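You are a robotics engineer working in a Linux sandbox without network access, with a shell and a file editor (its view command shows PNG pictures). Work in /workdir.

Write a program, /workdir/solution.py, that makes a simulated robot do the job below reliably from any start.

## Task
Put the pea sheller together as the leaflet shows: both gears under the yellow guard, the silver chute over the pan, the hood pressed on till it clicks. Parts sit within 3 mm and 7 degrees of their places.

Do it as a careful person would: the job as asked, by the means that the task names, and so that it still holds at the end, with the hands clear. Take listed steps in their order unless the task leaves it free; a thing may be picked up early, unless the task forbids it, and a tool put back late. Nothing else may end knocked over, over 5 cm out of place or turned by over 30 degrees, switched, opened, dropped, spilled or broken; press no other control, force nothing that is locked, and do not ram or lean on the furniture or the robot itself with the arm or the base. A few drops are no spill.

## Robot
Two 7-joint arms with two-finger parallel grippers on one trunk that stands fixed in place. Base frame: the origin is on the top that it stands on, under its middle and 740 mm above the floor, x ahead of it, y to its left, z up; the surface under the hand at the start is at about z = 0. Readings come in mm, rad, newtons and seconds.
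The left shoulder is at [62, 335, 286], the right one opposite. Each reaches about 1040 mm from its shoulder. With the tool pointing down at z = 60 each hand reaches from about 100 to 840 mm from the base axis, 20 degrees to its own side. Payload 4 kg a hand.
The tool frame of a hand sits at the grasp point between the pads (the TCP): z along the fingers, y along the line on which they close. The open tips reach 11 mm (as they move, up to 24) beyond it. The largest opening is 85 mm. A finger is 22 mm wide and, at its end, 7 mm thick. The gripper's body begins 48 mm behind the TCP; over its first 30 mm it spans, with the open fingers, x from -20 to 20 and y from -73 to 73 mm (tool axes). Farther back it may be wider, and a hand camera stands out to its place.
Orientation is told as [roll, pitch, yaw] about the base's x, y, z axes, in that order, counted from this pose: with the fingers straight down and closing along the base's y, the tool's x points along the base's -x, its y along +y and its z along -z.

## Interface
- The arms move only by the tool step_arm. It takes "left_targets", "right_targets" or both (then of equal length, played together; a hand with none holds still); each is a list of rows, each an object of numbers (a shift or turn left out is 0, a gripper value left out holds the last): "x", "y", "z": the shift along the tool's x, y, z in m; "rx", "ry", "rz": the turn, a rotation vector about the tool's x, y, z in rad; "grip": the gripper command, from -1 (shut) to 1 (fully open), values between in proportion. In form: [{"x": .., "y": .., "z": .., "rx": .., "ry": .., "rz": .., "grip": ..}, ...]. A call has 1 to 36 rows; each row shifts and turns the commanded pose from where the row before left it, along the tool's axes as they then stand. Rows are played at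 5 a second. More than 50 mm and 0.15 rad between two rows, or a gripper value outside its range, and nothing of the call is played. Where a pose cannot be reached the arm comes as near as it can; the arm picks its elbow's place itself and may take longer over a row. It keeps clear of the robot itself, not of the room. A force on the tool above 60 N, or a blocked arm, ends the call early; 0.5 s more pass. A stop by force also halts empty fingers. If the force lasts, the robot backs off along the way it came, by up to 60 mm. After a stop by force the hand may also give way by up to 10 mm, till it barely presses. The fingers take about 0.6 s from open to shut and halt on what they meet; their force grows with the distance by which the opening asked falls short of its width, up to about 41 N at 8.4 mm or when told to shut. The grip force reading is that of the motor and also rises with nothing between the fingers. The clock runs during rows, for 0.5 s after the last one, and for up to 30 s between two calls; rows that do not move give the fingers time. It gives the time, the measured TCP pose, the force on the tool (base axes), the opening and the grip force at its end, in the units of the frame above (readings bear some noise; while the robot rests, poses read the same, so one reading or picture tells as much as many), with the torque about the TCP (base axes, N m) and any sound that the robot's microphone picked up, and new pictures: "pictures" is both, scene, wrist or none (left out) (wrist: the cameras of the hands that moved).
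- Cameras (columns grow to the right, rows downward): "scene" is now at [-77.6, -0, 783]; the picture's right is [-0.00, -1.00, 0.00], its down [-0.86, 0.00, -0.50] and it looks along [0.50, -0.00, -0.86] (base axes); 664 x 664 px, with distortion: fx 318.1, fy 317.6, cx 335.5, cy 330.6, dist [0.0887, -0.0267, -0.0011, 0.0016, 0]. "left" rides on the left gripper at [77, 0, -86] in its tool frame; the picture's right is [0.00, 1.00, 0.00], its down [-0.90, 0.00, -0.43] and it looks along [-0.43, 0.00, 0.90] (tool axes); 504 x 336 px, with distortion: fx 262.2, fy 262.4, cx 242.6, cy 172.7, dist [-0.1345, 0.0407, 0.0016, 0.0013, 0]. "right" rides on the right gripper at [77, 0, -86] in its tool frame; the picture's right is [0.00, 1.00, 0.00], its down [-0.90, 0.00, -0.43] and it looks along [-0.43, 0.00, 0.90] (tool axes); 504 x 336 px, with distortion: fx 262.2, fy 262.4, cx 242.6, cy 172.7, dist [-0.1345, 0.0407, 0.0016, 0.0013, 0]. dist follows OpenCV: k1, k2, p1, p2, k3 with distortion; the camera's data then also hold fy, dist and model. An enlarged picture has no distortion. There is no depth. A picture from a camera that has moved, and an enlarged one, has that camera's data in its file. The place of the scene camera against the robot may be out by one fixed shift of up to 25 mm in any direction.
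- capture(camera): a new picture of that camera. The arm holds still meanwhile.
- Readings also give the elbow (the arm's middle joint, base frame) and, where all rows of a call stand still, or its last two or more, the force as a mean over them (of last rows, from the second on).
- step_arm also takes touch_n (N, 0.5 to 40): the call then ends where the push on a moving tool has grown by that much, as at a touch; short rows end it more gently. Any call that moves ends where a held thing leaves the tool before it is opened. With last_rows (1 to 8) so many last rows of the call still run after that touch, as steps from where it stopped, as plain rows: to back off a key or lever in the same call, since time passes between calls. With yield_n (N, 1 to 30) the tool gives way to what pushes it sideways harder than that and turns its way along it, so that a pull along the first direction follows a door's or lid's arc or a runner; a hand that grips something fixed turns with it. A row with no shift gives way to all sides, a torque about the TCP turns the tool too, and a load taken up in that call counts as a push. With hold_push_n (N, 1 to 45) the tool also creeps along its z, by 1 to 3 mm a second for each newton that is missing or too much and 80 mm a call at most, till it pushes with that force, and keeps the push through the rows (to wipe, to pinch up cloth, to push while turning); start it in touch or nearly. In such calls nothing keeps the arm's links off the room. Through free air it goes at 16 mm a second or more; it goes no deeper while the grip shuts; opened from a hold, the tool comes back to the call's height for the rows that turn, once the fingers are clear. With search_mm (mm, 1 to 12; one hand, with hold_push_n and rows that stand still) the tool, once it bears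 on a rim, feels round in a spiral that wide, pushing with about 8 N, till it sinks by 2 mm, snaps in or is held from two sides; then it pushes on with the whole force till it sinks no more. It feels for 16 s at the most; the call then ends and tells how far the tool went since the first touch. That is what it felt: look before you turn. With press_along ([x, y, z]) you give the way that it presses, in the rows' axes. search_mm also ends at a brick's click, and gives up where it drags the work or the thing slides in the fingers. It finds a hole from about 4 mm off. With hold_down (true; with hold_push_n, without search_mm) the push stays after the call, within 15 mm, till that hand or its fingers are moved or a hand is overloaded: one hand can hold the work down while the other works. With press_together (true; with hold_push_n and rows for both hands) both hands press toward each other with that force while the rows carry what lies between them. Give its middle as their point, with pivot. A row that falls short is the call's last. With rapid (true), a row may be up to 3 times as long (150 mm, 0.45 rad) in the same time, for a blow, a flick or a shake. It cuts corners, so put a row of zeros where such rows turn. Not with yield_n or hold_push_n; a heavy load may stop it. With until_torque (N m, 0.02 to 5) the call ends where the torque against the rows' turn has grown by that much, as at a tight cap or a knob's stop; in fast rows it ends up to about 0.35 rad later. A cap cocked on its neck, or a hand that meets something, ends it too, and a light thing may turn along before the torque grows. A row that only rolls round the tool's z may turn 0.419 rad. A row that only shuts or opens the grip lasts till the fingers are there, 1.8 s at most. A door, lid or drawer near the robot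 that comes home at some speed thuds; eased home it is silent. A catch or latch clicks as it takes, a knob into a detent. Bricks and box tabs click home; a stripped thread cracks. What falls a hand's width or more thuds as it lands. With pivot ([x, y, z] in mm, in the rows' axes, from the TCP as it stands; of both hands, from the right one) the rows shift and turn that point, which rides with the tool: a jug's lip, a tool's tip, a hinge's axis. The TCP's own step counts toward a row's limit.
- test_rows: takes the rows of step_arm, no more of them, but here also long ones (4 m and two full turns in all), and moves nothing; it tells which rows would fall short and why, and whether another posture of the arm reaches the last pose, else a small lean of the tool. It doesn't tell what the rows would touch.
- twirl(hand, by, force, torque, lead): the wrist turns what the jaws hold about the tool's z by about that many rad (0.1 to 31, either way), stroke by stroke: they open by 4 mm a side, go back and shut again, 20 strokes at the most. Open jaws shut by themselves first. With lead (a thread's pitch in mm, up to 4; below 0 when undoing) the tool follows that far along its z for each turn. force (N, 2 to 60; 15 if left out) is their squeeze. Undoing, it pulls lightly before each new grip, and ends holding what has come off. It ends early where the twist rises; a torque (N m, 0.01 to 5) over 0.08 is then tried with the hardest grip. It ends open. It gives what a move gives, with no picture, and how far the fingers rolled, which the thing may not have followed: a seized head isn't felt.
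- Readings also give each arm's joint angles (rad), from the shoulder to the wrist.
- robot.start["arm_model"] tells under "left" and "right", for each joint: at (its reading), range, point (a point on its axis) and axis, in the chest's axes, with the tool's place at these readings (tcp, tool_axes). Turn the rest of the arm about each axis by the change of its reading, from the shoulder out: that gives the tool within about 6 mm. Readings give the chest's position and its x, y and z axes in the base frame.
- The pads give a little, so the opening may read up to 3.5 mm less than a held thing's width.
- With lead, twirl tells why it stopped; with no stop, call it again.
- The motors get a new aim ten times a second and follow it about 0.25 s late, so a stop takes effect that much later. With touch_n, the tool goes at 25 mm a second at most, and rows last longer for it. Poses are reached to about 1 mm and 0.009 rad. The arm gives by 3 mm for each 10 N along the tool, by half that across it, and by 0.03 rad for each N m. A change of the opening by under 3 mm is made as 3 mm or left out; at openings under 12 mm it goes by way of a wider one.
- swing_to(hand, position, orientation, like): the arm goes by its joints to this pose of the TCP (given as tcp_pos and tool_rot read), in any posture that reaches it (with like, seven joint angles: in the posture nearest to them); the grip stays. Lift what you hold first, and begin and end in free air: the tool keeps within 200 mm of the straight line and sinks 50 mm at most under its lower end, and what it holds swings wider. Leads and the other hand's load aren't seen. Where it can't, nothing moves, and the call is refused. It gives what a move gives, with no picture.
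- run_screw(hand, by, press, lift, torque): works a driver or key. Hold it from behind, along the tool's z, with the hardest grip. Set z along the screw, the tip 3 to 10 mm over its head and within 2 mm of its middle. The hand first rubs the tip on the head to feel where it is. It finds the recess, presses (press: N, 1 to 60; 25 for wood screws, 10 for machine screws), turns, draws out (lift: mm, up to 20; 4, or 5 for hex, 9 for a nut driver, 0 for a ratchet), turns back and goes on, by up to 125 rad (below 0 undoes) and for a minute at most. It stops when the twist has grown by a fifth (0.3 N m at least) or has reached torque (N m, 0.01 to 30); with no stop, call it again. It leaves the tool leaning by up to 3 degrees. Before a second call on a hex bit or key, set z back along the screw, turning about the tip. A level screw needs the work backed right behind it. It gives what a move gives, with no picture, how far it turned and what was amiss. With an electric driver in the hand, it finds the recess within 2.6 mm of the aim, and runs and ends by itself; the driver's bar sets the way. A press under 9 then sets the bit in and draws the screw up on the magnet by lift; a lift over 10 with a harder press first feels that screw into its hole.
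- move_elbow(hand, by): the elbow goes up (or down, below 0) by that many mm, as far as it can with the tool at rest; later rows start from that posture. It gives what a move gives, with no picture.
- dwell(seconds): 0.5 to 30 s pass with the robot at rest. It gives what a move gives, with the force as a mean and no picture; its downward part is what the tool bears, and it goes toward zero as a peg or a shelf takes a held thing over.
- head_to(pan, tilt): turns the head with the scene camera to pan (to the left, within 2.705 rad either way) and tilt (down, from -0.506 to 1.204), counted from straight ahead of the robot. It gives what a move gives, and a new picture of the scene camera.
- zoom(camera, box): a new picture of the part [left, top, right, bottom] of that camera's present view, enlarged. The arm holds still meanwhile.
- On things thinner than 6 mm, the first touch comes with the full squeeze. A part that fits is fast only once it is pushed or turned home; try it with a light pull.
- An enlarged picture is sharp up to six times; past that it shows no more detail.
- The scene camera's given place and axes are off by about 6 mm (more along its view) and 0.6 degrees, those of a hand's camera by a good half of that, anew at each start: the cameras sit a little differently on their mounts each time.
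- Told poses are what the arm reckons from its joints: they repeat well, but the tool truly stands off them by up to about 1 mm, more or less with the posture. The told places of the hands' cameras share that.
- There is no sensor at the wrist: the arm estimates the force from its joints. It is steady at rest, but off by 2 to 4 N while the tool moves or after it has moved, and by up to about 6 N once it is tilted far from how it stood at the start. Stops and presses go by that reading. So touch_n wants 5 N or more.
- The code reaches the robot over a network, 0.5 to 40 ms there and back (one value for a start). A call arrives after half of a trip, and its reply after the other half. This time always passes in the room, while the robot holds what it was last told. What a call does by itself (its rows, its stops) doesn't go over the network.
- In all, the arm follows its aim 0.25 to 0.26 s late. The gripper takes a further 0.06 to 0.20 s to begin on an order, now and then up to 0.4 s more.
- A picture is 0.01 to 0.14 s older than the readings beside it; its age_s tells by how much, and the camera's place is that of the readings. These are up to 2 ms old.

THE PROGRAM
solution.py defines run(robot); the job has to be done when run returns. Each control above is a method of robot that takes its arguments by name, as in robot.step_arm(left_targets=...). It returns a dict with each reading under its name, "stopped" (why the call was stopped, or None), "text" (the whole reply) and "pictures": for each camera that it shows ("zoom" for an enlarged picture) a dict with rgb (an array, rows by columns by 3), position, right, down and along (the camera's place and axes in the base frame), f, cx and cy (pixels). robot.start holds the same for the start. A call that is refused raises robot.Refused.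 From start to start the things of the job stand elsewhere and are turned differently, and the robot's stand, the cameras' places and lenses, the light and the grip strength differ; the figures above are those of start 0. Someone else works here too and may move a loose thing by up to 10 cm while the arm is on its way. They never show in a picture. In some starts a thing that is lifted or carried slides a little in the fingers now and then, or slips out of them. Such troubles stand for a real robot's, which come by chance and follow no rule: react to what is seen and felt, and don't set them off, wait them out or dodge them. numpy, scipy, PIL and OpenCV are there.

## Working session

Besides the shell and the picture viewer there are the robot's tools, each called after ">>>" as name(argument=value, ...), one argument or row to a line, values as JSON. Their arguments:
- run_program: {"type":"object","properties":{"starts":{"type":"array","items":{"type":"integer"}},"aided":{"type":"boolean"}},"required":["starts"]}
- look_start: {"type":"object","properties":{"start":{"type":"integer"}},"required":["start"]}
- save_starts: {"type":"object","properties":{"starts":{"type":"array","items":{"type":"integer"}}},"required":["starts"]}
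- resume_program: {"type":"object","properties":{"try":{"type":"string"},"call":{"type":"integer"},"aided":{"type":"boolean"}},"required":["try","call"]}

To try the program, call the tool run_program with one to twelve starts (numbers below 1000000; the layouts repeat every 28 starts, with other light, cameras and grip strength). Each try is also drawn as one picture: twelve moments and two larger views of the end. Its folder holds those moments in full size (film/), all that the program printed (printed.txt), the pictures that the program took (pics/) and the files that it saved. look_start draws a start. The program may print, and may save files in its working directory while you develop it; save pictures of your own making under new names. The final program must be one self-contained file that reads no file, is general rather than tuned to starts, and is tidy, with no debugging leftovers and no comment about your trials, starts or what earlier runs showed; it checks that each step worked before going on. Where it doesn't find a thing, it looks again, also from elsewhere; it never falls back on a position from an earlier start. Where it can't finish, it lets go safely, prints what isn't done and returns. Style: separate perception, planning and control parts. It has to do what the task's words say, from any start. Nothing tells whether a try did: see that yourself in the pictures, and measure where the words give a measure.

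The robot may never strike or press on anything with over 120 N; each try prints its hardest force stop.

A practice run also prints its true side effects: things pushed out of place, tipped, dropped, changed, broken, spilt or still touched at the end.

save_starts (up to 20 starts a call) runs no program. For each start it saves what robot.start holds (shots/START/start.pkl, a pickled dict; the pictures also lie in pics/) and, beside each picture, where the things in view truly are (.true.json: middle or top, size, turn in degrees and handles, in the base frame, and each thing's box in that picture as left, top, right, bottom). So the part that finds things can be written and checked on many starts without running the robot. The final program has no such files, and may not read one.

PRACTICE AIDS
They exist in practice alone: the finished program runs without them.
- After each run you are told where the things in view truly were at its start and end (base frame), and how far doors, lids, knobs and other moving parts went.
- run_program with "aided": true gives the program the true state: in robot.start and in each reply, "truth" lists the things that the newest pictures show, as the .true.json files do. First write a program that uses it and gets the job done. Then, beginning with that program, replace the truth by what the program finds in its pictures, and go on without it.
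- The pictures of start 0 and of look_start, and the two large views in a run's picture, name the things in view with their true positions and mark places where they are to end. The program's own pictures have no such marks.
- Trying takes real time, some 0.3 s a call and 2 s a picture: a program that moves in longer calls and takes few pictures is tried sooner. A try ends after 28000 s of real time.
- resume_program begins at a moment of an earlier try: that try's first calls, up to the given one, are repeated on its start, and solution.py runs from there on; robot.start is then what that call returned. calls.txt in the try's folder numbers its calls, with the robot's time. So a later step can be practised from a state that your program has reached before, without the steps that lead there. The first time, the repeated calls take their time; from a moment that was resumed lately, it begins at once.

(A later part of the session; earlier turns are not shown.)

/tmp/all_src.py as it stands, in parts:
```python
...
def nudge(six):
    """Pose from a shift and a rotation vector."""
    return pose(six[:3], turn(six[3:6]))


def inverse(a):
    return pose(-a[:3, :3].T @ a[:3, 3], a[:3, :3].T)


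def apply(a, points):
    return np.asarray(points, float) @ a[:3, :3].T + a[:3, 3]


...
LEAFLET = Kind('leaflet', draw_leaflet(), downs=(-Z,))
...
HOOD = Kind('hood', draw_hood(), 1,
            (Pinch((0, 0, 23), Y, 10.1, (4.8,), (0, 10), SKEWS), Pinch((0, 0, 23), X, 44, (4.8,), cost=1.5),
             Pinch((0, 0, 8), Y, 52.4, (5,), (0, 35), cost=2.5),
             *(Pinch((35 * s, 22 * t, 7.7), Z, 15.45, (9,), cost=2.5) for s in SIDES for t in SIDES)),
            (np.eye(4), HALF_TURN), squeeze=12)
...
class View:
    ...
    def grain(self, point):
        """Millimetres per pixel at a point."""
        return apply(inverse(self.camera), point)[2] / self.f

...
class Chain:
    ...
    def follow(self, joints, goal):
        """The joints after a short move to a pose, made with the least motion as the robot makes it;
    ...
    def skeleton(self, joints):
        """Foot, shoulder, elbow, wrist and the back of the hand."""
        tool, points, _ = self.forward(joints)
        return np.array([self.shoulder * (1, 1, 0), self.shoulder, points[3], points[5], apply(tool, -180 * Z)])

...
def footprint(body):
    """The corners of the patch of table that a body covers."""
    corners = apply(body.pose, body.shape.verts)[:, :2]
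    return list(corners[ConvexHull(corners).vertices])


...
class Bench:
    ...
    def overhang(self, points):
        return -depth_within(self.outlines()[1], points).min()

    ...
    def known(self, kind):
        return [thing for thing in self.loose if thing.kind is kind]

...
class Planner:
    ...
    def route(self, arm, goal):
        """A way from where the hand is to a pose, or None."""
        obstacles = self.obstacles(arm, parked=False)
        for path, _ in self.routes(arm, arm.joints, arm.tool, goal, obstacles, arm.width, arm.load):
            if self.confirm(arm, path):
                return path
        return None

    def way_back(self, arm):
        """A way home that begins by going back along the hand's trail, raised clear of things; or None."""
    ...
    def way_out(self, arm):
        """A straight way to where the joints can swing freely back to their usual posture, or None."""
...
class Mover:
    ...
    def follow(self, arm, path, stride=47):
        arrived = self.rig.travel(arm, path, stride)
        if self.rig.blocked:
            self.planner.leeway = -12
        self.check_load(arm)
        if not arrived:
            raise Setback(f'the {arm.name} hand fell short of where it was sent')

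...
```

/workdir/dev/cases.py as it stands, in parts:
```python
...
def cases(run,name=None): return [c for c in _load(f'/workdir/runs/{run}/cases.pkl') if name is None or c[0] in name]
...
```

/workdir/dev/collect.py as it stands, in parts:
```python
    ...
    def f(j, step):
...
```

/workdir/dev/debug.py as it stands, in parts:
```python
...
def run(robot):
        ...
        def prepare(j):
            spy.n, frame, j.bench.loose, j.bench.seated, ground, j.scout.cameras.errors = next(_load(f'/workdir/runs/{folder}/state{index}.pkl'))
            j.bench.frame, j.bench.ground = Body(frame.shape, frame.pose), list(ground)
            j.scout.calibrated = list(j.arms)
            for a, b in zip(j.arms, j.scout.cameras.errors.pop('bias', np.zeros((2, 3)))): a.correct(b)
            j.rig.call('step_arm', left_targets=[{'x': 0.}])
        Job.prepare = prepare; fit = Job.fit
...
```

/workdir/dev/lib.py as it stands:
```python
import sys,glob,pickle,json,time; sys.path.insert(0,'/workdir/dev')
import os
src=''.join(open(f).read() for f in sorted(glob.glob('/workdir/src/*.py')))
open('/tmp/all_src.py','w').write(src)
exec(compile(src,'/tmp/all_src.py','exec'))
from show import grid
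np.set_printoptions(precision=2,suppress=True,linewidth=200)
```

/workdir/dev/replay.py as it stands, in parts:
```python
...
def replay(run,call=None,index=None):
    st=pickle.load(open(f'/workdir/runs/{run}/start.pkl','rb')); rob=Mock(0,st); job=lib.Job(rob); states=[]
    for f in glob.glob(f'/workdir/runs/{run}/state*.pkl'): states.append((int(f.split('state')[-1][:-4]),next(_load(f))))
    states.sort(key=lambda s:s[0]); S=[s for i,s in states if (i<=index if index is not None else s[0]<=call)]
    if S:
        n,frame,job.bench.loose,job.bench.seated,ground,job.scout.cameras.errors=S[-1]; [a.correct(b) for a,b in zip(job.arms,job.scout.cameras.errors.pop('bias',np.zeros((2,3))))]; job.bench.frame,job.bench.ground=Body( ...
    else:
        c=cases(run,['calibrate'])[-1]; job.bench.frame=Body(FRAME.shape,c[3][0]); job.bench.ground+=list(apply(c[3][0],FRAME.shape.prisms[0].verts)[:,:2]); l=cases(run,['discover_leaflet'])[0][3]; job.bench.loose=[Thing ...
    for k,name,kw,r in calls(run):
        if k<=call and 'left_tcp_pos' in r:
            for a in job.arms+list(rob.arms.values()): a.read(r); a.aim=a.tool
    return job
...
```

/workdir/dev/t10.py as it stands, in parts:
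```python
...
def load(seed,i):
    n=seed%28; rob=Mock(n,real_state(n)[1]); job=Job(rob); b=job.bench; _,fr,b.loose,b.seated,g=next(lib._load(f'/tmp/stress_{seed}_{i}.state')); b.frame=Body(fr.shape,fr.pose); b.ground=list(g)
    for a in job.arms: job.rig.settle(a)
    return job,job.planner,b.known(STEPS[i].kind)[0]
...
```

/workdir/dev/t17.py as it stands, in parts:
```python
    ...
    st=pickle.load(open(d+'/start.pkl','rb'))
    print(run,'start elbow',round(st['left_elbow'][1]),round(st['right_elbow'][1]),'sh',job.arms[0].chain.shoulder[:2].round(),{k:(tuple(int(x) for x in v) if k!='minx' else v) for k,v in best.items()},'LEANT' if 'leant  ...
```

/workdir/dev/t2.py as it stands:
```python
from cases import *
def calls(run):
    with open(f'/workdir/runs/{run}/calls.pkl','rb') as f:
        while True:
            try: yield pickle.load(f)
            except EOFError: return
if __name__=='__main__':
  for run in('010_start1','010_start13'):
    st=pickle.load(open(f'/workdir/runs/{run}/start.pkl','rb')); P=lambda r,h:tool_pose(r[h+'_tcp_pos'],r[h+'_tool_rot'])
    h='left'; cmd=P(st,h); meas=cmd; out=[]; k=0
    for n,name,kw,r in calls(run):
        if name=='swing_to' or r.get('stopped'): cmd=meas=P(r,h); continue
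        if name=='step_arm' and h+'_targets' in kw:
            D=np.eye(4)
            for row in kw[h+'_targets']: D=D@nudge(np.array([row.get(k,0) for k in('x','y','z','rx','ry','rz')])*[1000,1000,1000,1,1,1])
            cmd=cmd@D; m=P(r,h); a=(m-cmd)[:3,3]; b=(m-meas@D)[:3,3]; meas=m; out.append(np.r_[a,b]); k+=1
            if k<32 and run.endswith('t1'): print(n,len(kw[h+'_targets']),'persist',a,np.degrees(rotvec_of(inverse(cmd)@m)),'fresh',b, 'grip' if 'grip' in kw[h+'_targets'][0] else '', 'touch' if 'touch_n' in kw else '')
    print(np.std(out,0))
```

>>> run_program(
  starts=[1,2,7,14,20,22,34,47,57,61,66,73],
  aided=true,
)

```text
start 1: the program ran to its end; ended at 286 s after 262 calls; force stops 0; side effects: none; picture: runs/018_start1/film.png
truly, at the start (base frame, mm): pea pan middle [307.0, 151.0, 17.0], turned -75.0 degrees; bronze bearing middle [342.0, -256.0, 7.0], turned -114.0 degrees; bronze bearing middle [132.0, -28.0, 7.0], turned -97.0 degrees; nylon bearing middle [228.0, -53.0, 13.0], turned -55.0 degrees; nylon bearing middle [525.0, -154.0, 13.0], turned 42.0 degrees; pressure block middle [139.0, -80.0, 10.0], turned -132.0 degrees; pressure block middle [284.0, -212.0, 10.0], turned -53.0 degrees; crank roller middle [675.0, -226.0, 11.0], turned 9.0 degrees; plain roller middle [543.0, -40.0, 13.0], turned -113.0 degrees; feed chute middle [62.0, -175.0, 23.0], turned -11.0 degrees; hull chute middle [28.0, 128.0, 18.0], turned 117.0 degrees; gear guard middle [196.0, 30.0, 38.0], turned 116.0 degrees; roller hood middle [851.0, -21.0, 16.0], turned 87.0 degrees; leaflet middle [621.0, 311.0, 133.0], turned 4.0 degrees
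truly, at the end (base frame, mm): pea pan middle [390.0, -98.0, 35.0], turned 0.0 degrees; bronze bearing middle [344.0, -30.0, 146.0], turned 180.0 degrees; bronze bearing middle [500.0, 145.0, 7.0], turned 114.0 degrees; nylon bearing middle [372.0, 70.0, 10.0], turned -82.0 degrees; nylon bearing middle [387.0, 37.0, 28.0], turned 67.0 degrees; pressure block middle [139.0, -80.0, 10.0], turned -132.0 degrees; pressure block middle [284.0, -212.0, 10.0], turned -53.0 degrees; crank roller middle [626.0, -239.0, 11.0], turned 10.0 degrees; plain roller middle [441.0, 181.0, 16.0], turned -39.0 degrees; feed chute middle [62.0, -175.0, 23.0], turned -11.0 degrees; hull chute middle [28.0, 128.0, 18.0], turned 117.0 degrees; gear guard middle [196.0, 30.0, 38.0], turned 116.0 degrees; roller hood middle [851.0, -21.0, 16.0], turned 87.0 degrees

start 2: the program ran to its end; ended at 505 s after 344 calls; force stops 0; side effects: none; picture: runs/018_start2/film.png
truly, at the start (base frame, mm): pea pan middle [666.0, 82.0, 17.0], turned -43.0 degrees; bronze bearing middle [350.0, -207.0, 7.0], turned 143.0 degrees; bronze bearing middle [236.0, 149.0, 7.0], turned -89.0 degrees; nylon bearing middle [443.0, -194.0, 13.0], turned -50.0 degrees; nylon bearing middle [323.0, -278.0, 13.0], turned -57.0 degrees; pressure block middle [571.0, 128.0, 10.0], turned 40.0 degrees; pressure block middle [461.0, 135.0, 10.0], turned 82.0 degrees; crank roller middle [791.0, -118.0, 11.0], turned 0.0 degrees; plain roller middle [741.0, -213.0, 13.0], turned 173.0 degrees; feed chute middle [151.0, -24.0, 23.0], turned -97.0 degrees; hull chute middle [355.0, 154.0, 18.0], turned -106.0 degrees; gear guard middle [24.0, 102.0, 38.0], turned -172.0 degrees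; roller hood middle [832.0, 9.0, 16.0], turned -57.0 degrees; leaflet middle [712.0, 303.0, 133.0], turned 5.0 degrees
truly, at the end (base frame, mm): pea pan middle [439.0, -97.0, 35.0], turned 0.0 degrees; bronze bearing middle [394.0, -29.0, 93.0], turned 180.0 degrees; nylon bearing middle [394.0, -30.0, 113.0], turned 0.0 degrees; nylon bearing middle [486.0, -30.0, 113.0], turned 0.0 degrees; pressure block middle [394.0, -30.0, 137.0], turned 0.0 degrees; pressure block middle [486.0, -29.0, 137.0], turned 0.0 degrees; crank roller middle [458.0, -29.0, 74.0], turned 0.0 degrees; plain roller middle [432.0, -29.0, 126.0], turned 0.0 degrees; feed chute middle [596.0, -127.0, 28.0], turned 71.0 degrees; hull chute middle [439.0, 25.0, 102.0], turned 0.0 degrees; gear guard middle [365.0, -110.0, 56.0], turned -102.0 degrees; roller hood middle [461.0, 4.0, 143.0], turned 25.0 degrees

start 7: the program ran to its end; ended at 285 s after 271 calls; force stops 0; side effects: none; picture: runs/018_start7/film.png
truly, at the start (base frame, mm): pea pan middle [459.0, -239.0, 17.0], turned 3.0 degrees; bronze bearing middle [353.0, 21.0, 7.0], turned 75.0 degrees; bronze bearing middle [237.0, 30.0, 7.0], turned 88.0 degrees; nylon bearing middle [285.0, 247.0, 13.0], turned -132.0 degrees; nylon bearing middle [456.0, -52.0, 13.0], turned 139.0 degrees; pressure block middle [319.0, 169.0, 10.0], turned 77.0 degrees; pressure block middle [388.0, 164.0, 10.0], turned -54.0 degrees; crank roller middle [216.0, -404.0, 11.0], turned -81.0 degrees; plain roller middle [383.0, -395.0, 18.0], turned -173.0 degrees; feed chute middle [106.0, 210.0, 23.0], turned -54.0 degrees; hull chute middle [388.0, 240.0, 18.0], turned -174.0 degrees; gear guard middle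 [522.0, 92.0, 38.0], turned 10.0 degrees; roller hood middle [466.0, -504.0, 16.0], turned -84.0 degrees; roller rest middle [324.0, -381.0, 14.0], turned -86.0 degrees
truly, at the end (base frame, mm): pea pan middle [252.0, -140.0, 35.0], turned 90.0 degrees; bronze bearing middle [352.0, 22.0, 7.0], turned 76.0 degrees; bronze bearing middle [354.0, -11.0, 10.0], turned 172.0 degrees; nylon bearing middle [285.0, 247.0, 13.0], turned -132.0 degrees; nylon bearing middle [511.0, 18.0, 13.0], turned 137.0 degrees; pressure block middle [320.0, -94.0, 96.0], turned 91.0 degrees; pressure block middle [321.0, -186.0, 148.0], turned -90.0 degrees; crank roller middle [273.0, -152.0, 43.0], turned 21.0 degrees; plain roller middle [67.0, 5.0, 13.0], turned -116.0 degrees; feed chute middle [106.0, 210.0, 23.0], turned -54.0 degrees; hull chute middle [388.0, 240.0, 18.0], turned -174.0 degrees; gear guard middle [522.0, 92.0, 38.0], turned 10.0 degrees; roller hood middle [466.0, -504.0, 16.0], turned -84.0 degrees

start 14: the program ran to its end; ended at 282 s after 269 calls; force stops 0; side effects: none; picture: runs/018_start14/film.png
truly, at the start (base frame, mm): pea pan middle [495.0, -285.0, 17.0], turned -179.0 degrees; bronze bearing middle [370.0, -236.0, 7.0], turned 89.0 degrees; bronze bearing middle [525.0, 98.0, 7.0], turned -129.0 degrees; nylon bearing middle [392.0, 120.0, 13.0], turned -59.0 degrees; nylon bearing middle [435.0, -206.0, 13.0], turned -46.0 degrees; pressure block middle [116.0, 9.0, 10.0], turned 83.0 degrees; pressure block middle [348.0, 73.0, 10.0], turned 81.0 degrees; crank roller middle [818.0, -189.0, 11.0], turned 34.0 degrees; plain roller middle [756.0, 130.0, 13.0], turned -8.0 degrees; feed chute middle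 [273.0, -20.0, 23.0], turned -175.0 degrees; hull chute middle [251.0, -190.0, 18.0], turned 113.0 degrees; gear guard middle [298.0, 129.0, 38.0], turned -68.0 degrees; roller hood middle [868.0, 26.0, 16.0], turned 88.0 degrees; leaflet middle [733.0, 262.0, 133.0], turned 0.0 degrees
truly, at the end (base frame, mm): pea pan middle [490.0, -98.0, 35.0], turned -180.0 degrees; bronze bearing middle [370.0, -236.0, 7.0], turned 92.0 degrees; bronze bearing middle [579.0, 80.0, 7.0], turned -136.0 degrees; nylon bearing middle [477.0, -124.0, 37.0], turned -11.0 degrees; nylon bearing middle [583.0, 140.0, 10.0], turned -55.0 degrees; pressure block middle [116.0, 9.0, 10.0], turned 83.0 degrees; pressure block middle [503.0, -105.0, 37.0], turned -8.0 degrees; crank roller middle [500.0, -30.0, 65.0], turned 0.0 degrees; plain roller middle [486.0, -23.0, 114.0], turned 0.0 degrees; feed chute middle [273.0, -20.0, 23.0], turned -175.0 degrees; hull chute middle [251.0, -190.0, 18.0], turned 113.0 degrees; gear guard middle [298.0, 129.0, 38.0], turned -68.0 degrees; roller hood middle [868.0, 26.0, 16.0], turned 88.0 degrees

start 20: the program ran to its end; ended at 362 s after 299 calls; force stops 0; side effects: none; picture: runs/018_start20/film.png
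truly, at the start (base frame, mm): pea pan middle [457.0, -77.0, 17.0], turned -113.0 degrees; bronze bearing middle [27.0, 206.0, 7.0], turned 60.0 degrees; bronze bearing middle [254.0, 109.0, 7.0], turned 123.0 degrees; nylon bearing middle [106.0, -209.0, 13.0], turned -35.0 degrees; nylon bearing middle [135.0, 164.0, 13.0], turned -47.0 degrees; pressure block middle [276.0, 334.0, 10.0], turned 101.0 degrees; pressure block middle [109.0, 35.0, 10.0], turned -83.0 degrees; crank roller middle [178.0, -404.0, 11.0], turned -94.0 degrees; plain roller middle [71.0, -118.0, 13.0], turned 38.0 degrees; feed chute middle [299.0, 218.0, 23.0], turned -22.0 degrees; hull chute middle [453.0, 60.0, 18.0], turned -129.0 degrees; gear guard middle [489.0, 196.0, 38.0], turned -39.0 degrees; roller hood middle [386.0, -349.0, 16.0], turned 125.0 degrees; leaflet middle [568.0, -384.0, 133.0], turned -87.0 degrees; roller rest middle [290.0, -340.0, 14.0], turned -90.0 degrees
truly, at the end (base frame, mm): pea pan middle [202.0, -90.0, 35.0], turned -90.0 degrees; bronze bearing middle [301.0, -110.0, 28.0], turned -164.0 degrees; bronze bearing middle [198.0, 66.0, 7.0], turned -87.0 degrees; nylon bearing middle [270.0, -136.0, 99.0], turned -89.0 degrees; nylon bearing middle [402.0, 471.0, 13.0], turned 139.0 degrees; pressure block middle [276.0, 334.0, 10.0], turned 101.0 degrees; pressure block middle [109.0, 35.0, 10.0], turned -83.0 degrees; crank roller middle [219.0, -232.0, 21.0], turned -45.0 degrees; plain roller middle [71.0, -118.0, 13.0], turned 38.0 degrees; feed chute middle [299.0, 218.0, 23.0], turned -22.0 degrees; hull chute middle [453.0, 60.0, 18.0], turned -129.0 degrees; gear guard middle [489.0, 196.0, 38.0], turned -39.0 degrees; roller hood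 middle [386.0, -349.0, 16.0], turned 125.0 degrees

start 22: the program ran to its end; ended at 627 s after 457 calls; force stops 0; side effects: sheller top0 on the floor; picture: runs/018_start22/film.png
truly, at the start (base frame, mm): pea pan middle [429.0, -244.0, 17.0], turned 15.0 degrees; bronze bearing middle [310.0, 48.0, 7.0], turned 53.0 degrees; bronze bearing middle [296.0, 246.0, 7.0], turned 150.0 degrees; nylon bearing middle [310.0, -23.0, 13.0], turned 154.0 degrees; nylon bearing middle [254.0, 80.0, 13.0], turned -31.0 degrees; pressure block middle [453.0, 128.0, 10.0], turned -170.0 degrees; pressure block middle [368.0, 158.0, 10.0], turned -13.0 degrees; crank roller middle [758.0, -133.0, 11.0], turned -1.0 degrees; plain roller middle [605.0, -221.0, 13.0], turned 82.0 degrees; feed chute middle [188.0, -86.0, 23.0], turned 26.0 degrees; hull chute middle [249.0, -273.0, 18.0], turned -152.0 degrees; gear guard middle [92.0, -55.0, 38.0], turned 176.0 degrees; roller hood middle [867.0, 94.0, 16.0], turned -152.0 degrees
truly, at the end (base frame, mm): pea pan middle [490.0, -99.0, 35.0], turned 0.0 degrees; bronze bearing middle [444.0, -30.0, 93.0], turned 0.0 degrees; bronze bearing middle [536.0, -30.0, 93.0], turned -180.0 degrees; nylon bearing middle [536.0, -30.0, 113.0], turned 0.0 degrees; nylon bearing middle [444.0, -30.0, 113.0], turned 0.0 degrees; pressure block middle [-111.0, -384.0, -730.0], turned -105.0 degrees; pressure block middle [428.0, -28.0, 146.0], turned 32.0 degrees; crank roller middle [503.0, -30.0, 74.0], turned 0.0 degrees; plain roller middle [484.0, -30.0, 133.0], turned 1.0 degrees; feed chute middle [613.0, -236.0, 29.0], turned 168.0 degrees; hull chute middle [679.0, -7.0, 33.0], turned -116.0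 degrees; gear guard middle [92.0, -55.0, 38.0], turned 176.0 degrees; roller hood middle [867.0, 94.0, 16.0], turned -152.0 degrees

start 34: the program ran to its end; ended at 240 s after 232 calls; force stops 0; side effects: none; picture: runs/018_start34/film.png
truly, at the start (base frame, mm): pea pan middle [498.0, -290.0, 17.0], turned -84.0 degrees; bronze bearing middle [170.0, -44.0, 7.0], turned -110.0 degrees; bronze bearing middle [474.0, -204.0, 7.0], turned -156.0 degrees; nylon bearing middle [183.0, -206.0, 13.0], turned 82.0 degrees; nylon bearing middle [468.0, 152.0, 13.0], turned 126.0 degrees; pressure block middle [193.0, 162.0, 10.0], turned 127.0 degrees; pressure block middle [324.0, -190.0, 10.0], turned 38.0 degrees; crank roller middle [760.0, -95.0, 11.0], turned -1.0 degrees; plain roller middle [453.0, 61.0, 13.0], turned -2.0 degrees; feed chute middle [51.0, -190.0, 23.0], turned -77.0 degrees; hull chute middle [314.0, -24.0, 18.0], turned -162.0 degrees; gear guard middle [196.0, -97.0, 38.0], turned 106.0 degrees; roller hood middle [751.0, -309.0, 16.0], turned 150.0 degrees; roller rest middle [740.0, -10.0, 14.0], turned 0.0 degrees; leaflet middle [796.0, 213.0, 133.0], turned 6.0 degrees
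truly, at the end (base frame, mm): pea pan middle [494.0, 6.0, 35.0], turned -5.0 degrees; bronze bearing middle [616.0, 64.0, 10.0], turned -71.0 degrees; bronze bearing middle [417.0, 29.0, 25.0], turned -171.0 degrees; nylon bearing middle [183.0, -206.0, 13.0], turned 82.0 degrees; nylon bearing middle [419.0, -36.0, 86.0], turned -1.0 degrees; pressure block middle [193.0, 162.0, 10.0], turned 127.0 degrees; pressure block middle [324.0, -190.0, 10.0], turned 38.0 degrees; crank roller middle [516.0, 25.0, 34.0], turned 89.0 degrees; plain roller middle [450.0, 88.0, 13.0], turned 0.0 degrees; feed chute middle [51.0, -190.0, 23.0], turned -77.0 degrees; hull chute middle [314.0, -24.0, 18.0], turned -162.0 degrees; gear guard middle [196.0, -97.0, 38.0], turned 106.0 degrees; roller hood middle [751.0, -309.0, 16.0], turned 150.0 degrees

start 47: the program ran to its end; ended at 275 s after 254 calls; force stops 0; side effects: none; picture: runs/018_start47/film.png
truly, at the start (base frame, mm): pea pan middle [639.0, -235.0, 17.0], turned -88.0 degrees; bronze bearing middle [271.0, -180.0, 7.0], turned 177.0 degrees; bronze bearing middle [325.0, -192.0, 7.0], turned 23.0 degrees; nylon bearing middle [301.0, 44.0, 13.0], turned 83.0 degrees; nylon bearing middle [154.0, -203.0, 13.0], turned 0.0 degrees; pressure block middle [130.0, -289.0, 10.0], turned 39.0 degrees; pressure block middle [483.0, 109.0, 10.0], turned -109.0 degrees; crank roller middle [851.0, -145.0, 11.0], turned 9.0 degrees; plain roller middle [824.0, 37.0, 13.0], turned -162.0 degrees; feed chute middle [99.0, 80.0, 23.0], turned 83.0 degrees; hull chute middle [275.0, -41.0, 18.0], turned -87.0 degrees; gear guard middle [175.0, 37.0, 38.0], turned 167.0 degrees; roller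 hood middle [656.0, 99.0, 16.0], turned 2.0 degrees
truly, at the end (base frame, mm): pea pan middle [491.0, -98.0, 35.0], turned 0.0 degrees; bronze bearing middle [751.0, 76.0, 10.0], turned 178.0 degrees; bronze bearing middle [316.0, -57.0, 10.0], turned 140.0 degrees; nylon bearing middle [480.0, -25.0, 31.0], turned -33.0 degrees; nylon bearing middle [650.0, -102.0, 10.0], turned 83.0 degrees; pressure block middle [130.0, -289.0, 10.0], turned 39.0 degrees; pressure block middle [483.0, 109.0, 10.0], turned -109.0 degrees; crank roller middle [851.0, -145.0, 11.0], turned 9.0 degrees; plain roller middle [498.0, -23.0, 90.0], turned -180.0 degrees; feed chute middle [99.0, 80.0, 23.0], turned 83.0 degrees; hull chute middle [265.0, -40.0, 18.0], turned -91.0 degrees; gear guard middle [175.0, 37.0, 38.0], turned 167.0 degrees; roller hood middle [656.0, 100.0, 16.0], turned 3.0 degrees

start 57: the program ran to its end; ended at 276 s after 250 calls; force stops 0; side effects: none; picture: runs/018_start57/film.png
truly, at the start (base frame, mm): pea pan middle [307.0, 151.0, 17.0], turned -75.0 degrees; bronze bearing middle [342.0, -256.0, 7.0], turned -114.0 degrees; bronze bearing middle [132.0, -28.0, 7.0], turned -97.0 degrees; nylon bearing middle [228.0, -53.0, 13.0], turned -55.0 degrees; nylon bearing middle [525.0, -154.0, 13.0], turned 42.0 degrees; pressure block middle [139.0, -80.0, 10.0], turned -132.0 degrees; pressure block middle [284.0, -212.0, 10.0], turned -53.0 degrees; crank roller middle [675.0, -226.0, 11.0], turned 9.0 degrees; plain roller middle [543.0, -40.0, 13.0], turned -113.0 degrees; feed chute middle [62.0, -175.0, 23.0], turned -11.0 degrees; hull chute middle [28.0, 128.0, 18.0], turned 117.0 degrees; gear guard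 middle [196.0, 30.0, 38.0], turned 116.0 degrees; roller hood middle [851.0, -21.0, 16.0], turned 87.0 degrees; leaflet middle [621.0, 311.0, 133.0], turned 4.0 degrees
truly, at the end (base frame, mm):

start 61: the program ran to its end; ended at 359 s after 322 calls; force stops 0; side effects: none; picture: runs/018_start61/film.png
truly, at the start (base frame, mm): pea pan middle [521.0, -265.0, 17.0], turned -128.0 degrees; bronze bearing middle [326.0, 176.0, 7.0], turned 47.0 degrees; bronze bearing middle [309.0, 7.0, 7.0], turned -179.0 degrees; nylon bearing middle [516.0, 135.0, 13.0], turned 1.0 degrees; nylon bearing middle [225.0, -106.0, 13.0], turned -125.0 degrees; pressure block middle [569.0, 162.0, 10.0], turned -13.0 degrees; pressure block middle [178.0, 30.0, 10.0], turned -19.0 degrees; crank roller middle [845.0, -247.0, 11.0], turned 18.0 degrees; plain roller middle [756.0, 79.0, 13.0], turned 155.0 degrees; feed chute middle [357.0, -233.0, 23.0], turned 105.0 degrees; hull chute middle [172.0, 175.0, 18.0], turned 22.0 degrees; gear guard middle [397.0, 66.0, 38.0], turned 67.0 degrees; roller hood middle [909.0, -11.0, 16.0], turned 32.0 degrees
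truly, at the end (base frame, mm):

start 66: the program ran to its end; ended at 241 s after 237 calls; force stops 0; side effects: none; picture: runs/018_start66/film.png
truly, at the start (base frame, mm): pea pan middle [551.0, -242.0, 17.0], turned -46.0 degrees; bronze bearing middle [325.0, 68.0, 7.0], turned 128.0 degrees; bronze bearing middle [126.0, 84.0, 7.0], turned -106.0 degrees; nylon bearing middle [198.0, 100.0, 13.0], turned 22.0 degrees; nylon bearing middle [30.0, -228.0, 13.0], turned -113.0 degrees; pressure block middle [293.0, 4.0, 10.0], turned 111.0 degrees; pressure block middle [123.0, -175.0, 10.0], turned -1.0 degrees; crank roller middle [755.0, -193.0, 11.0], turned -9.0 degrees; plain roller middle [634.0, 67.0, 13.0], turned 149.0 degrees; feed chute middle [369.0, -235.0, 23.0], turned -91.0 degrees; hull chute middle [182.0, -44.0, 18.0], turned 2.0 degrees; gear guard middle [490.0, 128.0, 38.0], turned -57.0 degrees; roller hood middle [998.0, -75.0, 16.0], turned -70.0 degrees
truly, at the end (base frame, mm):

start 73: the program ran to its end; ended at 353 s after 291 calls; force stops 0; side effects: none; picture: runs/018_start73/film.png
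truly, at the start (base frame, mm): pea pan middle [845.0, 114.0, 17.0], turned -168.0 degrees; bronze bearing middle [463.0, 123.0, 7.0], turned -66.0 degrees; bronze bearing middle [348.0, -336.0, 7.0], turned 148.0 degrees; nylon bearing middle [351.0, -228.0, 13.0], turned 95.0 degrees; nylon bearing middle [183.0, 45.0, 13.0], turned 118.0 degrees; pressure block middle [567.0, -242.0, 10.0], turned -84.0 degrees; pressure block middle [449.0, -245.0, 10.0], turned -43.0 degrees; crank roller middle [867.0, -151.0, 11.0], turned -27.0 degrees; plain roller middle [691.0, -171.0, 13.0], turned 76.0 degrees; feed chute middle [56.0, -137.0, 23.0], turned 37.0 degrees; hull chute middle [221.0, -44.0, 18.0], turned 5.0 degrees; gear guard middle [398.0, 122.0, 38.0], turned -167.0 degrees; roller hood middle [691.0, 97.0, 16.0], turned 46.0 degrees
truly, at the end (base frame, mm):
```

```bash
cd /workdir && python dev/sum.py 018 | sed -E 's/\[CASE ([a-z]+) [a-z]* ?([0-9]) err[^]]*\][^]]*\]/[\1:\2]/g' | cut -c1-700; grep -l "leant on" runs/018*/log.txt
```

```text
1: pea:l0 bro:r0 [bronze:4]@97 bro:r0 <thud> [bronze:4]@136 cra:r5 [fingers did not close on crank roller]@146 nyl:r0 <thud> [nylon:4]@183 nyl:r11 <thud> [nylon:4]@221 pla:l0 [plain:4]@260 DONE cpu 37 sim285.5
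2: pea:l0 probe@56 bro:r0x2 cra:r12 nyl:r0 nyl:l0 probe@146 pla:r0 pre:l0x2 hul:l0 probe@219 fee:r0 [feed:4]@263 gea:r0 <thud> [gear:4]@300 hoo:l33 [hood:4]@341 DONE cpu 60 sim505.2
7: pea:r0 bro:r0 <thud> [bronze:4]@95 bro:r0 [fingers touched something at bronze bearing]@103 cra:l12 [crank:4]@142 nyl:r0 [fingers did not close on nylon bearing]@154 [nylon bearing is not where it was seen]@157 pla:r5 <thud> [plain:4]@194 pre:r0 [pressure:4]@231 pre:r0 [pressure:4]@268 DONE cpu 31 sim285.2
14: pea:r0 bro:r0 [bronze bearing slipped out of fingers]@67 bro:l0 [fingers did not close on bronze bearing]@79 cra:r12 [crank:4]@118 nyl:r0 <thud> [nylon:4]@155 nyl:l0 [nylon:4]@193 pla:l11 [plain:4]@230 pre:l0 [pressure:4]@267 DONE cpu 34 sim282.1
20: lookx4 pea:l0 bro:r0 [bronze:4]@127 bro:r11 [bronze:4]@184 cra:r33*p1 [crank:4]@220 nyl:r0 [nylon:4]@257 nyl:l0 [nylon:4]@297 DONE cpu 95 sim362.3
22: pea:r0 bro:l0 bro:r0 cra:r12 <thud> [crank roller slipped out of fingers.]@107 cra:r5 nyl:l0 nyl:r0 [nylon bearing slipped out of fingers.]@162 face@162x2 nyl:r22* nyl:r0 <thud> [nylon bearing slipped out of fingers.]@206 face@206x2 nyl:r33*p1 way_out@243 nyl:l0 pla:r0 [plain:4]@299 pre:l0 [pressure:4]@338 pre:r0 <thud> <thud, thud> [pressure:4]@377 hul:l0 [hull:4]@417 fee:l0 <thud> [feed:4]@454 DONE cpu 172 sim627.2
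34: way_out@3 pea:r0 <thud> [pea:4]@78 bro:r0 <thud> [bronze:4]@116 bro:r11 <thud> [bronze:4]@154 cra:r12 [crank:4]@191 nyl:l0 <thud> [nylon:4]@230 DONE cpu 25 sim240.2
47: pea:r0 bro:r0 <thud> [bronze:4]@97 bro:l0 <thud> [bronze:4]@136 { the arm was blocked (upper arm on something outsi}@139 [left hand fell short of where it was sent]@140 nyl:l0 <thud> [nylon:4]@177 nyl:l0 <thud> [nylon:4]@215 pla:l33* [plain:4]@252 DONE cpu 36 sim275.1
57: pea:l0 bro:r0 <thud> [bronze:4]@97 bro:r0 <thud> [bronze:4]@135 cra:r5 <thud> [crank:4]@172 nyl:r0 <thud, thud> [nylon:4]@209 nyl:r0 <thud> [CASE nylon bearing 4 ]@247 DONE cpu 39 sim275.5
61: pea:r0 bro:r0 bro:l0 cra:r22* cra:r5 nyl:l0 <thud> [nylon:4]@168 nyl:l0 <thud> [nylon:4]@205 pla:l11 [plain:4]@242 pre:r0 <thud, thud> [pressure:4]@281 pre:l0 <thud> [CASE pressure block 4 ]@320 DONE cpu 47 sim358.7
66: pea:r0 <thud> [pea:4]@78 bro:r0 <thud> [bronze:4]@115 bro:l0 <thud> [CASE bronze bearing 4 ]@154 cra:r5 [CASE crank roller 4 ]@193 nyl:r0 <thud> [CASE nylon bearing 4 ]@234 DONE cpu 33 sim241.3
73: pea:l33p2 [fingers touched something at pea pan.]@49 pea:r44p2 probe@70 bro:r0 [bronze bearing slipped out of fingers.]@82 bro:r0 bro:l0 cra:r33* [crank roller slipped out of fingers]@137 nyl:l0 <thud> [nylon:4]@176 nyl:r0 <thud> [CASE nylon bearing 4 ]@215 pla:r0 [CASE plain roller 4 ]@252 pre:r0 [CASE pressure block 4 ]@289 DONE cpu 46 sim353.1
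runs/018_start47/log.txt
```

```bash
cd /workdir/dev && cat > astray.py <<'EOF'
from cases import *
def astray_cases(prefix='018'):
    for d in sorted(glob.glob(f'/workdir/runs/{prefix}*')):
        run=os.path.basename(d); seen=[]
        for c in cases(run,['astray']):
            views,kind,frame,i=c[2]; name='roller hood' if kind is HOOD else kind.name
            T=[t for t in c[4]['t'] if t['name']==name]
            yield run,c[1],views,kind,frame,i,T
if __name__=='__main__':
    for run,n,views,kind,frame,i,T in astray_cases():
        print(run,n,kind.name,len(views),views[0].rgb.shape[:2],round(views[0].grain(apply(frame,70*Z)),2),[(apply(inverse(frame),t['centre']).round().astype(int).tolist(),t['tilt']) for t in T])
EOF
python astray.py | cut -c1-170
```

```text
018_start1 97 bronze bearing 4 (653, 994) 0.41 [([-46, 0, 146], 21), ([-257, 2, 6], 0)]
018_start1 136 bronze bearing 4 (653, 996) 0.41 [([-46, 0, 146], 21), ([111, 175, 7], 0)]
018_start1 183 nylon bearing 4 (656, 998) 0.41 [([-9, 32, 28], 90), ([135, -124, 13], 0)]
018_start1 221 nylon bearing 4 (659, 1010) 0.41 [([-17, 100, 10], 90), ([-2, 67, 28], 90)]
018_start1 260 plain roller 4 (652, 993) 0.41 [([52, 211, 16], 90)]
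018_start14 118 crank roller 4 (654, 1001) 0.43 [([20, 2, 65], 0)]
018_start14 155 nylon bearing 4 (654, 1001) 0.42 [([-100, 150, 13], 0), ([91, 171, 10], 90)]
018_start14 193 nylon bearing 4 (648, 995) 0.42 [([-13, -86, 37], 90), ([91, 171, 10], 90)]
018_start14 230 plain roller 4 (652, 1001) 0.42 [([-5, 8, 114], 75)]
018_start14 267 pressure block 4 (652, 1001) 0.42 [([-375, 36, 11], 0), ([13, -74, 37], 90)]
018_start2 263 feed chute 4 (652, 994) 0.42 [([156, -97, 28], 25)]
018_start2 300 gear guard 4 (656, 1000) 0.42 [([-75, -80, 56], 0)]
018_start2 341 hood 4 (647, 988) 0.41 [([21, 34, 143], 40)]
018_start20 127 bronze bearing 4 (659, 1002) 0.4 [([-295, -245, 8], 0), ([-156, -74, 7], 0)]
018_start20 184 bronze bearing 4 (656, 995) 0.41 [([20, 30, 28], 90), ([-156, -74, 7], 0)]
018_start20 220 crank roller 4 (656, 996) 0.41 [([51, 2, 124], 21)]
018_start20 257 nylon bearing 4 (656, 995) 0.41 [([120, -164, 13], 0), ([-562, 128, 13], 0)]
018_start20 297 nylon bearing 4 (643, 976) 0.37 [([46, -1, 99], 0), ([-562, 128, 13], 0)]
018_start22 299 plain roller 4 (652, 995) 0.42 [([-5, -1, 133], 49)]
018_start22 338 pressure block 4 (647, 990) 0.42 [([-37, 157, 10], 0), ([-62, 2, 147], 102)]
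018_start22 377 pressure block 4 (656, 1003) 0.42 [([-603, -354, -729], 90), ([-62, 2, 147], 102)]
018_start22 417 hull chute 4 (651, 998) 0.42 [([189, 21, 33], 39)]
018_start22 454 feed chute 4 (651, 994) 0.42 [([122, -207, 29], 112)]
018_start34 78 pea pan 4 (654, 1000) 0.43 [([3, 31, 35], 0)]
018_start34 116 bronze bearing 4 (654, 1000) 0.43 [([-319, -15, 7], 0), ([-72, 59, 25], 0)]
018_start34 154 bronze bearing 4 (653, 998) 0.43 [([127, 94, 10], 90), ([-72, 59, 25], 0)]
018_start34 191 crank roller 4 (654, 999) 0.43 [([27, 55, 34], 29)]
018_start34 230 nylon bearing 4 (649, 992) 0.42 [([-306, -177, 13], 0), ([-70, -6, 86], 90)]
018_start47 97 bronze bearing 4 (656, 1003) 0.43 [([-219, -149, 7], 0), ([-174, -26, 10], 90)]
018_start47 136 bronze bearing 4 (650, 996) 0.42 [([262, 105, 10], 90), ([-174, -26, 10], 90)]
018_start47 177 nylon bearing 4 (653, 1005) 0.42 [([-10, 5, 31], 0), ([-336, -172, 13], 0)]
018_start47 215 nylon bearing 4 (650, 995) 0.42 [([-10, 5, 31], 0), ([160, -72, 10], 90)]
018_start47 252 plain roller 4 (646, 988) 0.42 [([8, 7, 90], 150)]
018_start57 97 bronze bearing 4 (659, 1007) 0.41 [([-99, 124, 7], 0), ([-259, 3, 7], 0)]
018_start57 135 bronze bearing 4 (654, 996) 0.41 [([-99, 124, 7], 0), ([-19, 64, 25], 0)]
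018_start57 172 crank roller 4 (660, 1011) 0.41 [([79, 122, 12], 73)]
018_start57 209 nylon bearing 4 (654, 997) 0.42 [([-348, -44, 10], 90), ([134, -125, 12], 0)]
018_start57 247 nylon bearing 4 (655, 998) 0.42 []
018_start61 168 nylon bearing 4 (656, 1007) 0.42 [([11, 147, 13], 0), ([-266, -78, 13], 0)]
018_start61 205 nylon bearing 4 (653, 997) 0.42 [([11, 147, 13], 0), ([318, -60, 10], 90)]
018_start61 242 plain roller 4 (651, 992) 0.42 [([17, -1, 149], 117)]
018_start61 281 pressure block 4 (655, 1000) 0.42 [([78, 191, 10], 0), ([-216, -20, 10], 180)]
018_start61 320 pressure block 4 (653, 1002) 0.42 []
018_start66 78 pea pan 4 (660, 1010) 0.42 [([64, -161, 39], 90)]
018_start66 115 bronze bearing 4 (661, 1011) 0.42 [([-165, 99, 7], 0), ([-3, -1, 28], 90)]
018_start66 154 bronze bearing 4 (654, 1000) 0.42 []
018_start66 193 crank roller 4 (657, 1006) 0.43 []
018_start66 234 nylon bearing 4 (658, 1006) 0.43 []
018_start7 95 bronze bearing 4 (657, 1003) 0.42 [([-162, 32, 7], 0), ([-129, 34, 10], 90)]
018_start7 142 crank roller 4 (650, 992) 0.38 [([12, -48, 43], 58)]
018_start7 194 plain roller 4 (659, 1007) 0.42 [([-145, -253, 13], 154)]
018_start7 231 pressure block 4 (654, 997) 0.42 [([-46, 0, 96], 0), ([-304, 68, 10], 0)]
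018_start7 268 pressure block 4 (654, 997) 0.42 [([-46, 0, 96], 0), ([46, 1, 148], 36)]
018_start73 176 nylon bearing 4 (654, 1007) 0.42 [([-140, -198, 13], 0), ([-268, -84, 10], 90)]
018_start73 215 nylon bearing 4 (659, 1010) 0.42 []
018_start73 252 plain roller 4 (658, 1009) 0.42 []
018_start73 289 pressure block 4 (656, 1004) 0.42 []
```

```bash
cd /workdir/dev && grep -E '#(13[2-9]|14[0-3]) ' ../runs/018_start47/log.txt | cut -c1-230; cat > t16.py <<'EOF'
from replay import *
run='018_start47'
job=replay(run,call=136); a=job.arms[0]
st=pickle.load(open(f'/workdir/runs/{run}/start.pkl','rb')); print('start elbow',st['left_elbow'])
for n,name,kw,r in calls(run):
    if 118<n<145 and 'left_tcp_pos' in r and name!='zoom':
        q=np.array(r['left_joint angles']); print(n,name,len(kw.get('left_targets',[])),q,'elbow',r['left_elbow'],'over %.0f'%job.bench.overhang(a.chain.skeleton(q)[1:]), r['left_tcp_pos'])
print(np.array([c for t in job.bench.loose if t.kind is not LEAFLET for c in footprint(t)]).max(0), [t.centre for t in job.bench.known(LEAFLET)])
EOF
python t16.py; for r in 1:146 7:154 14:79 73:49; do s=${r%:*}; n=${r#*:}; echo == $s; grep -B9 -m1 -E "#$n +PRINT" ../runs/018_start$s/log.txt | cut -c1-200; done
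```

```text
 161.8 #132    travel left True to [519.82 -31.74 251.93] off [0.18 0.14 0.07] 0.2 w 85.0
 161.8 #136 PRINT CASE bronze bearing 4 err [219.77  26.91  83.04] yaw 40.2 tilt 0.1/90
 161.8 #136 fit ==== 3 crank roller
 166.8 #139    STOP stopped in row 14 (left hand): the arm was blocked (upper arm on something outside); the commanded pose is now the measured one [('left_force', [0.8, 0.2, -1.2])]
 166.8 #139    EXTRA {'the left upper arm leant on something, up to 42 N': '', 'stops so far': 1, 'stopped in row 14 (left hand)': 'the arm was blocked (upper arm on something outside); the commanded pose is now the measured one'}
 168.2 #140    EXTRA {'the left upper arm leant on something, up to 6 N': '', 'stops so far': 1}
 168.2 #140    travel left False to [481.58 286.65 521.94] off [  6.72 -53.05 -44.84] 15.9 w 85.0
 168.2 #140 PRINT the left hand fell short of where it was sent
 168.2 #140 fit ==== 4 nylon bearing
 170.2 #142    EXTRA {'stops so far': 1}
 173.3 #143    EXTRA {'stops so far': 1}
 173.3 #143    travel left True to [301.15  42.75 129.  ] off [ 0.25 -1.05 -0.1 ] 0.3 w 41.3
start elbow [124.9, 355.1, 700.9]
120 step_arm 12 [ 0.13  0.82 -0.89  1.1   0.31  1.41  1.37] elbow [362.0, 297.0, 577.0] over -14 [494.0, -25.2, 254.8]
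126 step_arm 10 [ 0.45  0.7  -0.53  1.11  0.31  1.31  0.23] elbow [306.0, 220.1, 609.0] over -14 [501.8, -57.9, 251.9]
132 step_arm 10 [ 0.59  0.66 -0.22  1.12  0.21  1.31 -0.76] elbow [277.1, 192.8, 619.0] over -14 [520.0, -31.6, 252.0]
139 step_arm 14 [-0.62  0.19 -0.99  1.09  0.24  1.66  1.35] elbow [114.9, 378.8, 699.9] over 25 [481.8, 279.7, 519.0]
140 step_arm 4 [-0.39  0.25 -0.94  1.16  0.34  1.62  0.93] elbow [146.9, 374.0, 695.1] over 21 [488.3, 233.6, 477.1]
142 step_arm 1 [-0.39  0.25 -0.94  1.16  0.34  1.62  0.93] elbow [148.0, 373.9, 695.0] over 21 [488.8, 233.5, 476.8]
143 step_arm 13 [ 0.68  0.42 -0.26  2.    0.15  0.74 -0.91] elbow [197.0, 227.0, 670.1] over -14 [301.4, 41.7, 128.9]
[933.   133.84] [array([800.43, 278.33, 130.75])]
== 1
 163.1 #132    travel right True to [418.84 -27.24 251.23] off [-0.19 -0.14  0.57] 0.1 w 85.0
 163.1 #136 PRINT CASE bronze bearing 4 err [ 91.55   0.3  -52.6 ] yaw 0.1 tilt 0.1/21
 163.1 #136 fit ==== 3 crank roller
 167.5 #139    travel right True to [ 661.22 -244.82  118.5 ] off [-0.26  0.05 -0.  ] 0.4 w 48.3
 167.5 #140    locate_near crank roller 0.73 shown 1.00 at [ 674.03 -225.81   10.85] err [-0.97  0.19 -0.15] yaw -0.1 tilt 85.3/87 moved 1.0
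 167.5 #141 pick right crank roller final=True pinch 0 lean 5 skew 0.0 open 48
 168.8 #142    travel right True to [ 661.12 -245.04  103.55] off [ 0.24 -0.54  0.05] 0.2 w 48.3
 172.5 #143    feel True off [-0.01 -0.18  0.1 ] F [-1.5 -0.4  1. ]
 176.4 #146    travel right True to [ 660.92 -243.83  118.5 ] off [ 0.13 -0.05 -0.2 ] 0.3 w 48.3
 176.4 #146 PRINT the fingers did not close on the crank roller
== 7
 164.0 #145    travel left True to [481.77 286.46 522.  ] off [-0.77  0.64 -0.4 ] 0.2 w 84.7
 164.0 #145 settle left [-0.57  0.16 -0.86  1.09  0.17  1.66  1.45]
 166.8 #146    settle [ 0.01  0.1  -0.11  1.1   0.02  1.65  1.56]
 169.9 #147    travel right True to [456.29 -53.29 129.  ] off [ 0.81 -0.14 -1.3 ] 0.3 w 40.3
 169.9 #148    locate_near nylon bearing 0.90 shown 1.00 at [457.06 -53.    13.5 ] err [ 1.06 -1.    0.5 ] yaw 0.0 tilt 0.0/0 moved 0.8
 169.9 #149 pick right nylon bearing final=True pinch 0 lean 0 skew 0.0 open 41
 171.2 #150    travel right True to [457.06 -53.   114.  ] off [ 0.65 -0.62 -0.8 ] 0.3 w 40.3
 174.7 #151    feel True off [ 0.95 -0.92 -1.  ] F [ 0.7 -2.   0.7]
 179.1 #154    travel right True to [457.06 -53.   129.  ] off [ 1.45 -0.62 -0.1 ] 0.3 w 41.3
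 179.1 #154 PRINT the fingers did not close on the nylon bearing
== 14
  96.2 #67  PRINT the bronze bearing slipped out of the fingers
  96.2 #67  fit ==== 2 bronze bearing
 100.0 #70     travel right True to [ 481.85 -286.47  522.05] off [0.27 0.18 0.05] 0.1 w 10.1
 104.2 #72     travel left True to [527.9   97.61 117.2 ] off [-0.4  -0.21 -0.5 ] 0.4 w 40.9
 104.2 #73     locate_near bronze bearing 0.95 shown 1.00 at [524.85  97.37   7.  ] err [-0.15 -0.63  0.  ] yaw -0.7 tilt 0.0/0 moved 3.1
 104.2 #74  pick left bronze bearing final=True pinch 0 lean 0 skew 0.0 open 41
 105.5 #75     travel left True to [524.85  97.37 102.2 ] off [-0.05  0.03 -0.3 ] 0.3 w 40.9
 109.1 #76     feel True off [ 0.15 -0.07 -0.1 ] F [-2.5  0.   1.7]
 113.2 #79     travel left True to [524.85  97.37 117.2 ] off [0.55 0.23 0.5 ] 0.3 w 40.9
 113.2 #79  PRINT the fingers did not close on the bronze bearing
== 73
  49.9 #41  fit ==== 0 pea pan
  66.8 #44     travel left True to [797.19  56.65 119.6 ] off [ 0.11 -0.85 -0.5 ] 0.1 w 23.7
  66.8 #45     locate_near pea pan 0.91 shown 1.00 at [847.42 114.35  16.95] err [ 2.42  0.35 -0.05] yaw -0.1 tilt 0.0/0 moved 4.2
  66.8 #46  pick left pea pan final=True pinch 2 lean 33 skew 0.0 open 24
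  68.1 #47     travel left True to [807.25  62.11 107.02] off [ 0.25 -0.61 -0.22] 0.2 w 23.7
  71.9 #48     STOP stopped in row 15 (left hand): the force on the tool changed by as much as was asked; the commanded pose now lies on the row's line, as far along as the tool got [('left_force', [-
  71.9 #48     EXTRA {'stopped in row 15 (left hand)': "the force on the tool changed by as much as was asked; the commanded pose now lies on the row's line, as far along as the tool got"}
  71.9 #48     feel False off [ 0.79 -1.96 10.08] F [-2.  -1.6  0.1]
  74.0 #49     travel left True to [799.26  60.42 119.6 ] off [-0.26 -0.12  0.  ] 0.2 w 23.7
  74.0 #49  PRINT Setback: the fingers touched something at the pea pan.
```

```bash
cd /workdir/dev && cat > t16.py <<'EOF'
from replay import *
run='018_start47'
job=replay(run,call=136); a=job.arms[0]; P=job.planner
for lee in (3,12,30):
    P.leeway=lee; print(lee,[bool(f()) for f in (lambda:P.route(a,a.home),lambda:P.way_out(a),lambda:P.way_back(a))])
kw=[c for c in calls(run) if c[0]==139][0][2]; T=a.tool; j=a.joints
for r in kw['left_targets']:
    T=T@nudge(np.array([r.get(k,0) for k in('x','y','z','rx','ry','rz')])*[1000,1000,1000,1,1,1]); j=a.chain.follow(j,T); print(j,a.chain.skeleton(j)[2],round(job.bench.overhang(a.chain.skeleton(j)[1:])))
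print([(c[0],c[1],c[3].get('text','')[:100]) for c in calls(run) if 136<c[0]<140])
EOF
python t16.py
```

```text
3 [True, True, False]
12 [True, True, False]
30 [True, True, False]
[ 0.59  0.66 -0.22  1.11  0.21  1.31 -0.76] [277.03 192.14 618.8 ] -14
[ 0.54  0.61 -0.25  1.14  0.22  1.35 -0.61] [268.5  211.98 631.65] -14
[ 0.49  0.56 -0.28  1.15  0.24  1.39 -0.45] [258.91 230.94 643.07] -14
[ 0.44  0.51 -0.31  1.16  0.25  1.43 -0.28] [248.32 248.85 653.19] -14
[ 0.38  0.47 -0.34  1.17  0.26  1.48 -0.12] [236.88 265.57 662.09] -14
[ 0.32  0.42 -0.37  1.18  0.27  1.5   0.05] [220.93 282.59 671.67] -14
[ 0.26  0.36 -0.39  1.19  0.27  1.52  0.23] [204.08 298.12 679.85] -14
[ 0.19  0.32 -0.41  1.19  0.27  1.55  0.42] [186.71 311.76 686.64] -14
[ 0.12  0.27 -0.43  1.19  0.25  1.57  0.62] [169.37 323.17 692.07] -14
[ 0.03  0.22 -0.44  1.18  0.22  1.58  0.83] [149.13 333.25 697.04] -14
[-0.06  0.18 -0.44  1.16  0.18  1.6   1.06] [130.82 340.11 700.49] -14
[-0.14  0.14 -0.43  1.13  0.13  1.62  1.28] [116.21 344.36 702.6 ] -10
[-0.23  0.12 -0.41  1.08  0.07  1.66  1.52] [106.8  347.26 703.65] -6
[-0.23  0.12 -0.41  1.08  0.07  1.66  1.52] [106.8  347.26 703.65] -6
[(137, 'test_rows', 'every row is in reach'), (138, 'test_rows', 'every row is in reach'), (139, 'step_arm', 't: 166.8\nleft_tcp_pos: [481.8, 279.7, 519.0]\nleft_tool_rot: [-0.295, 0.0, 1.501]\nleft_force: [0.8, 0')]
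```

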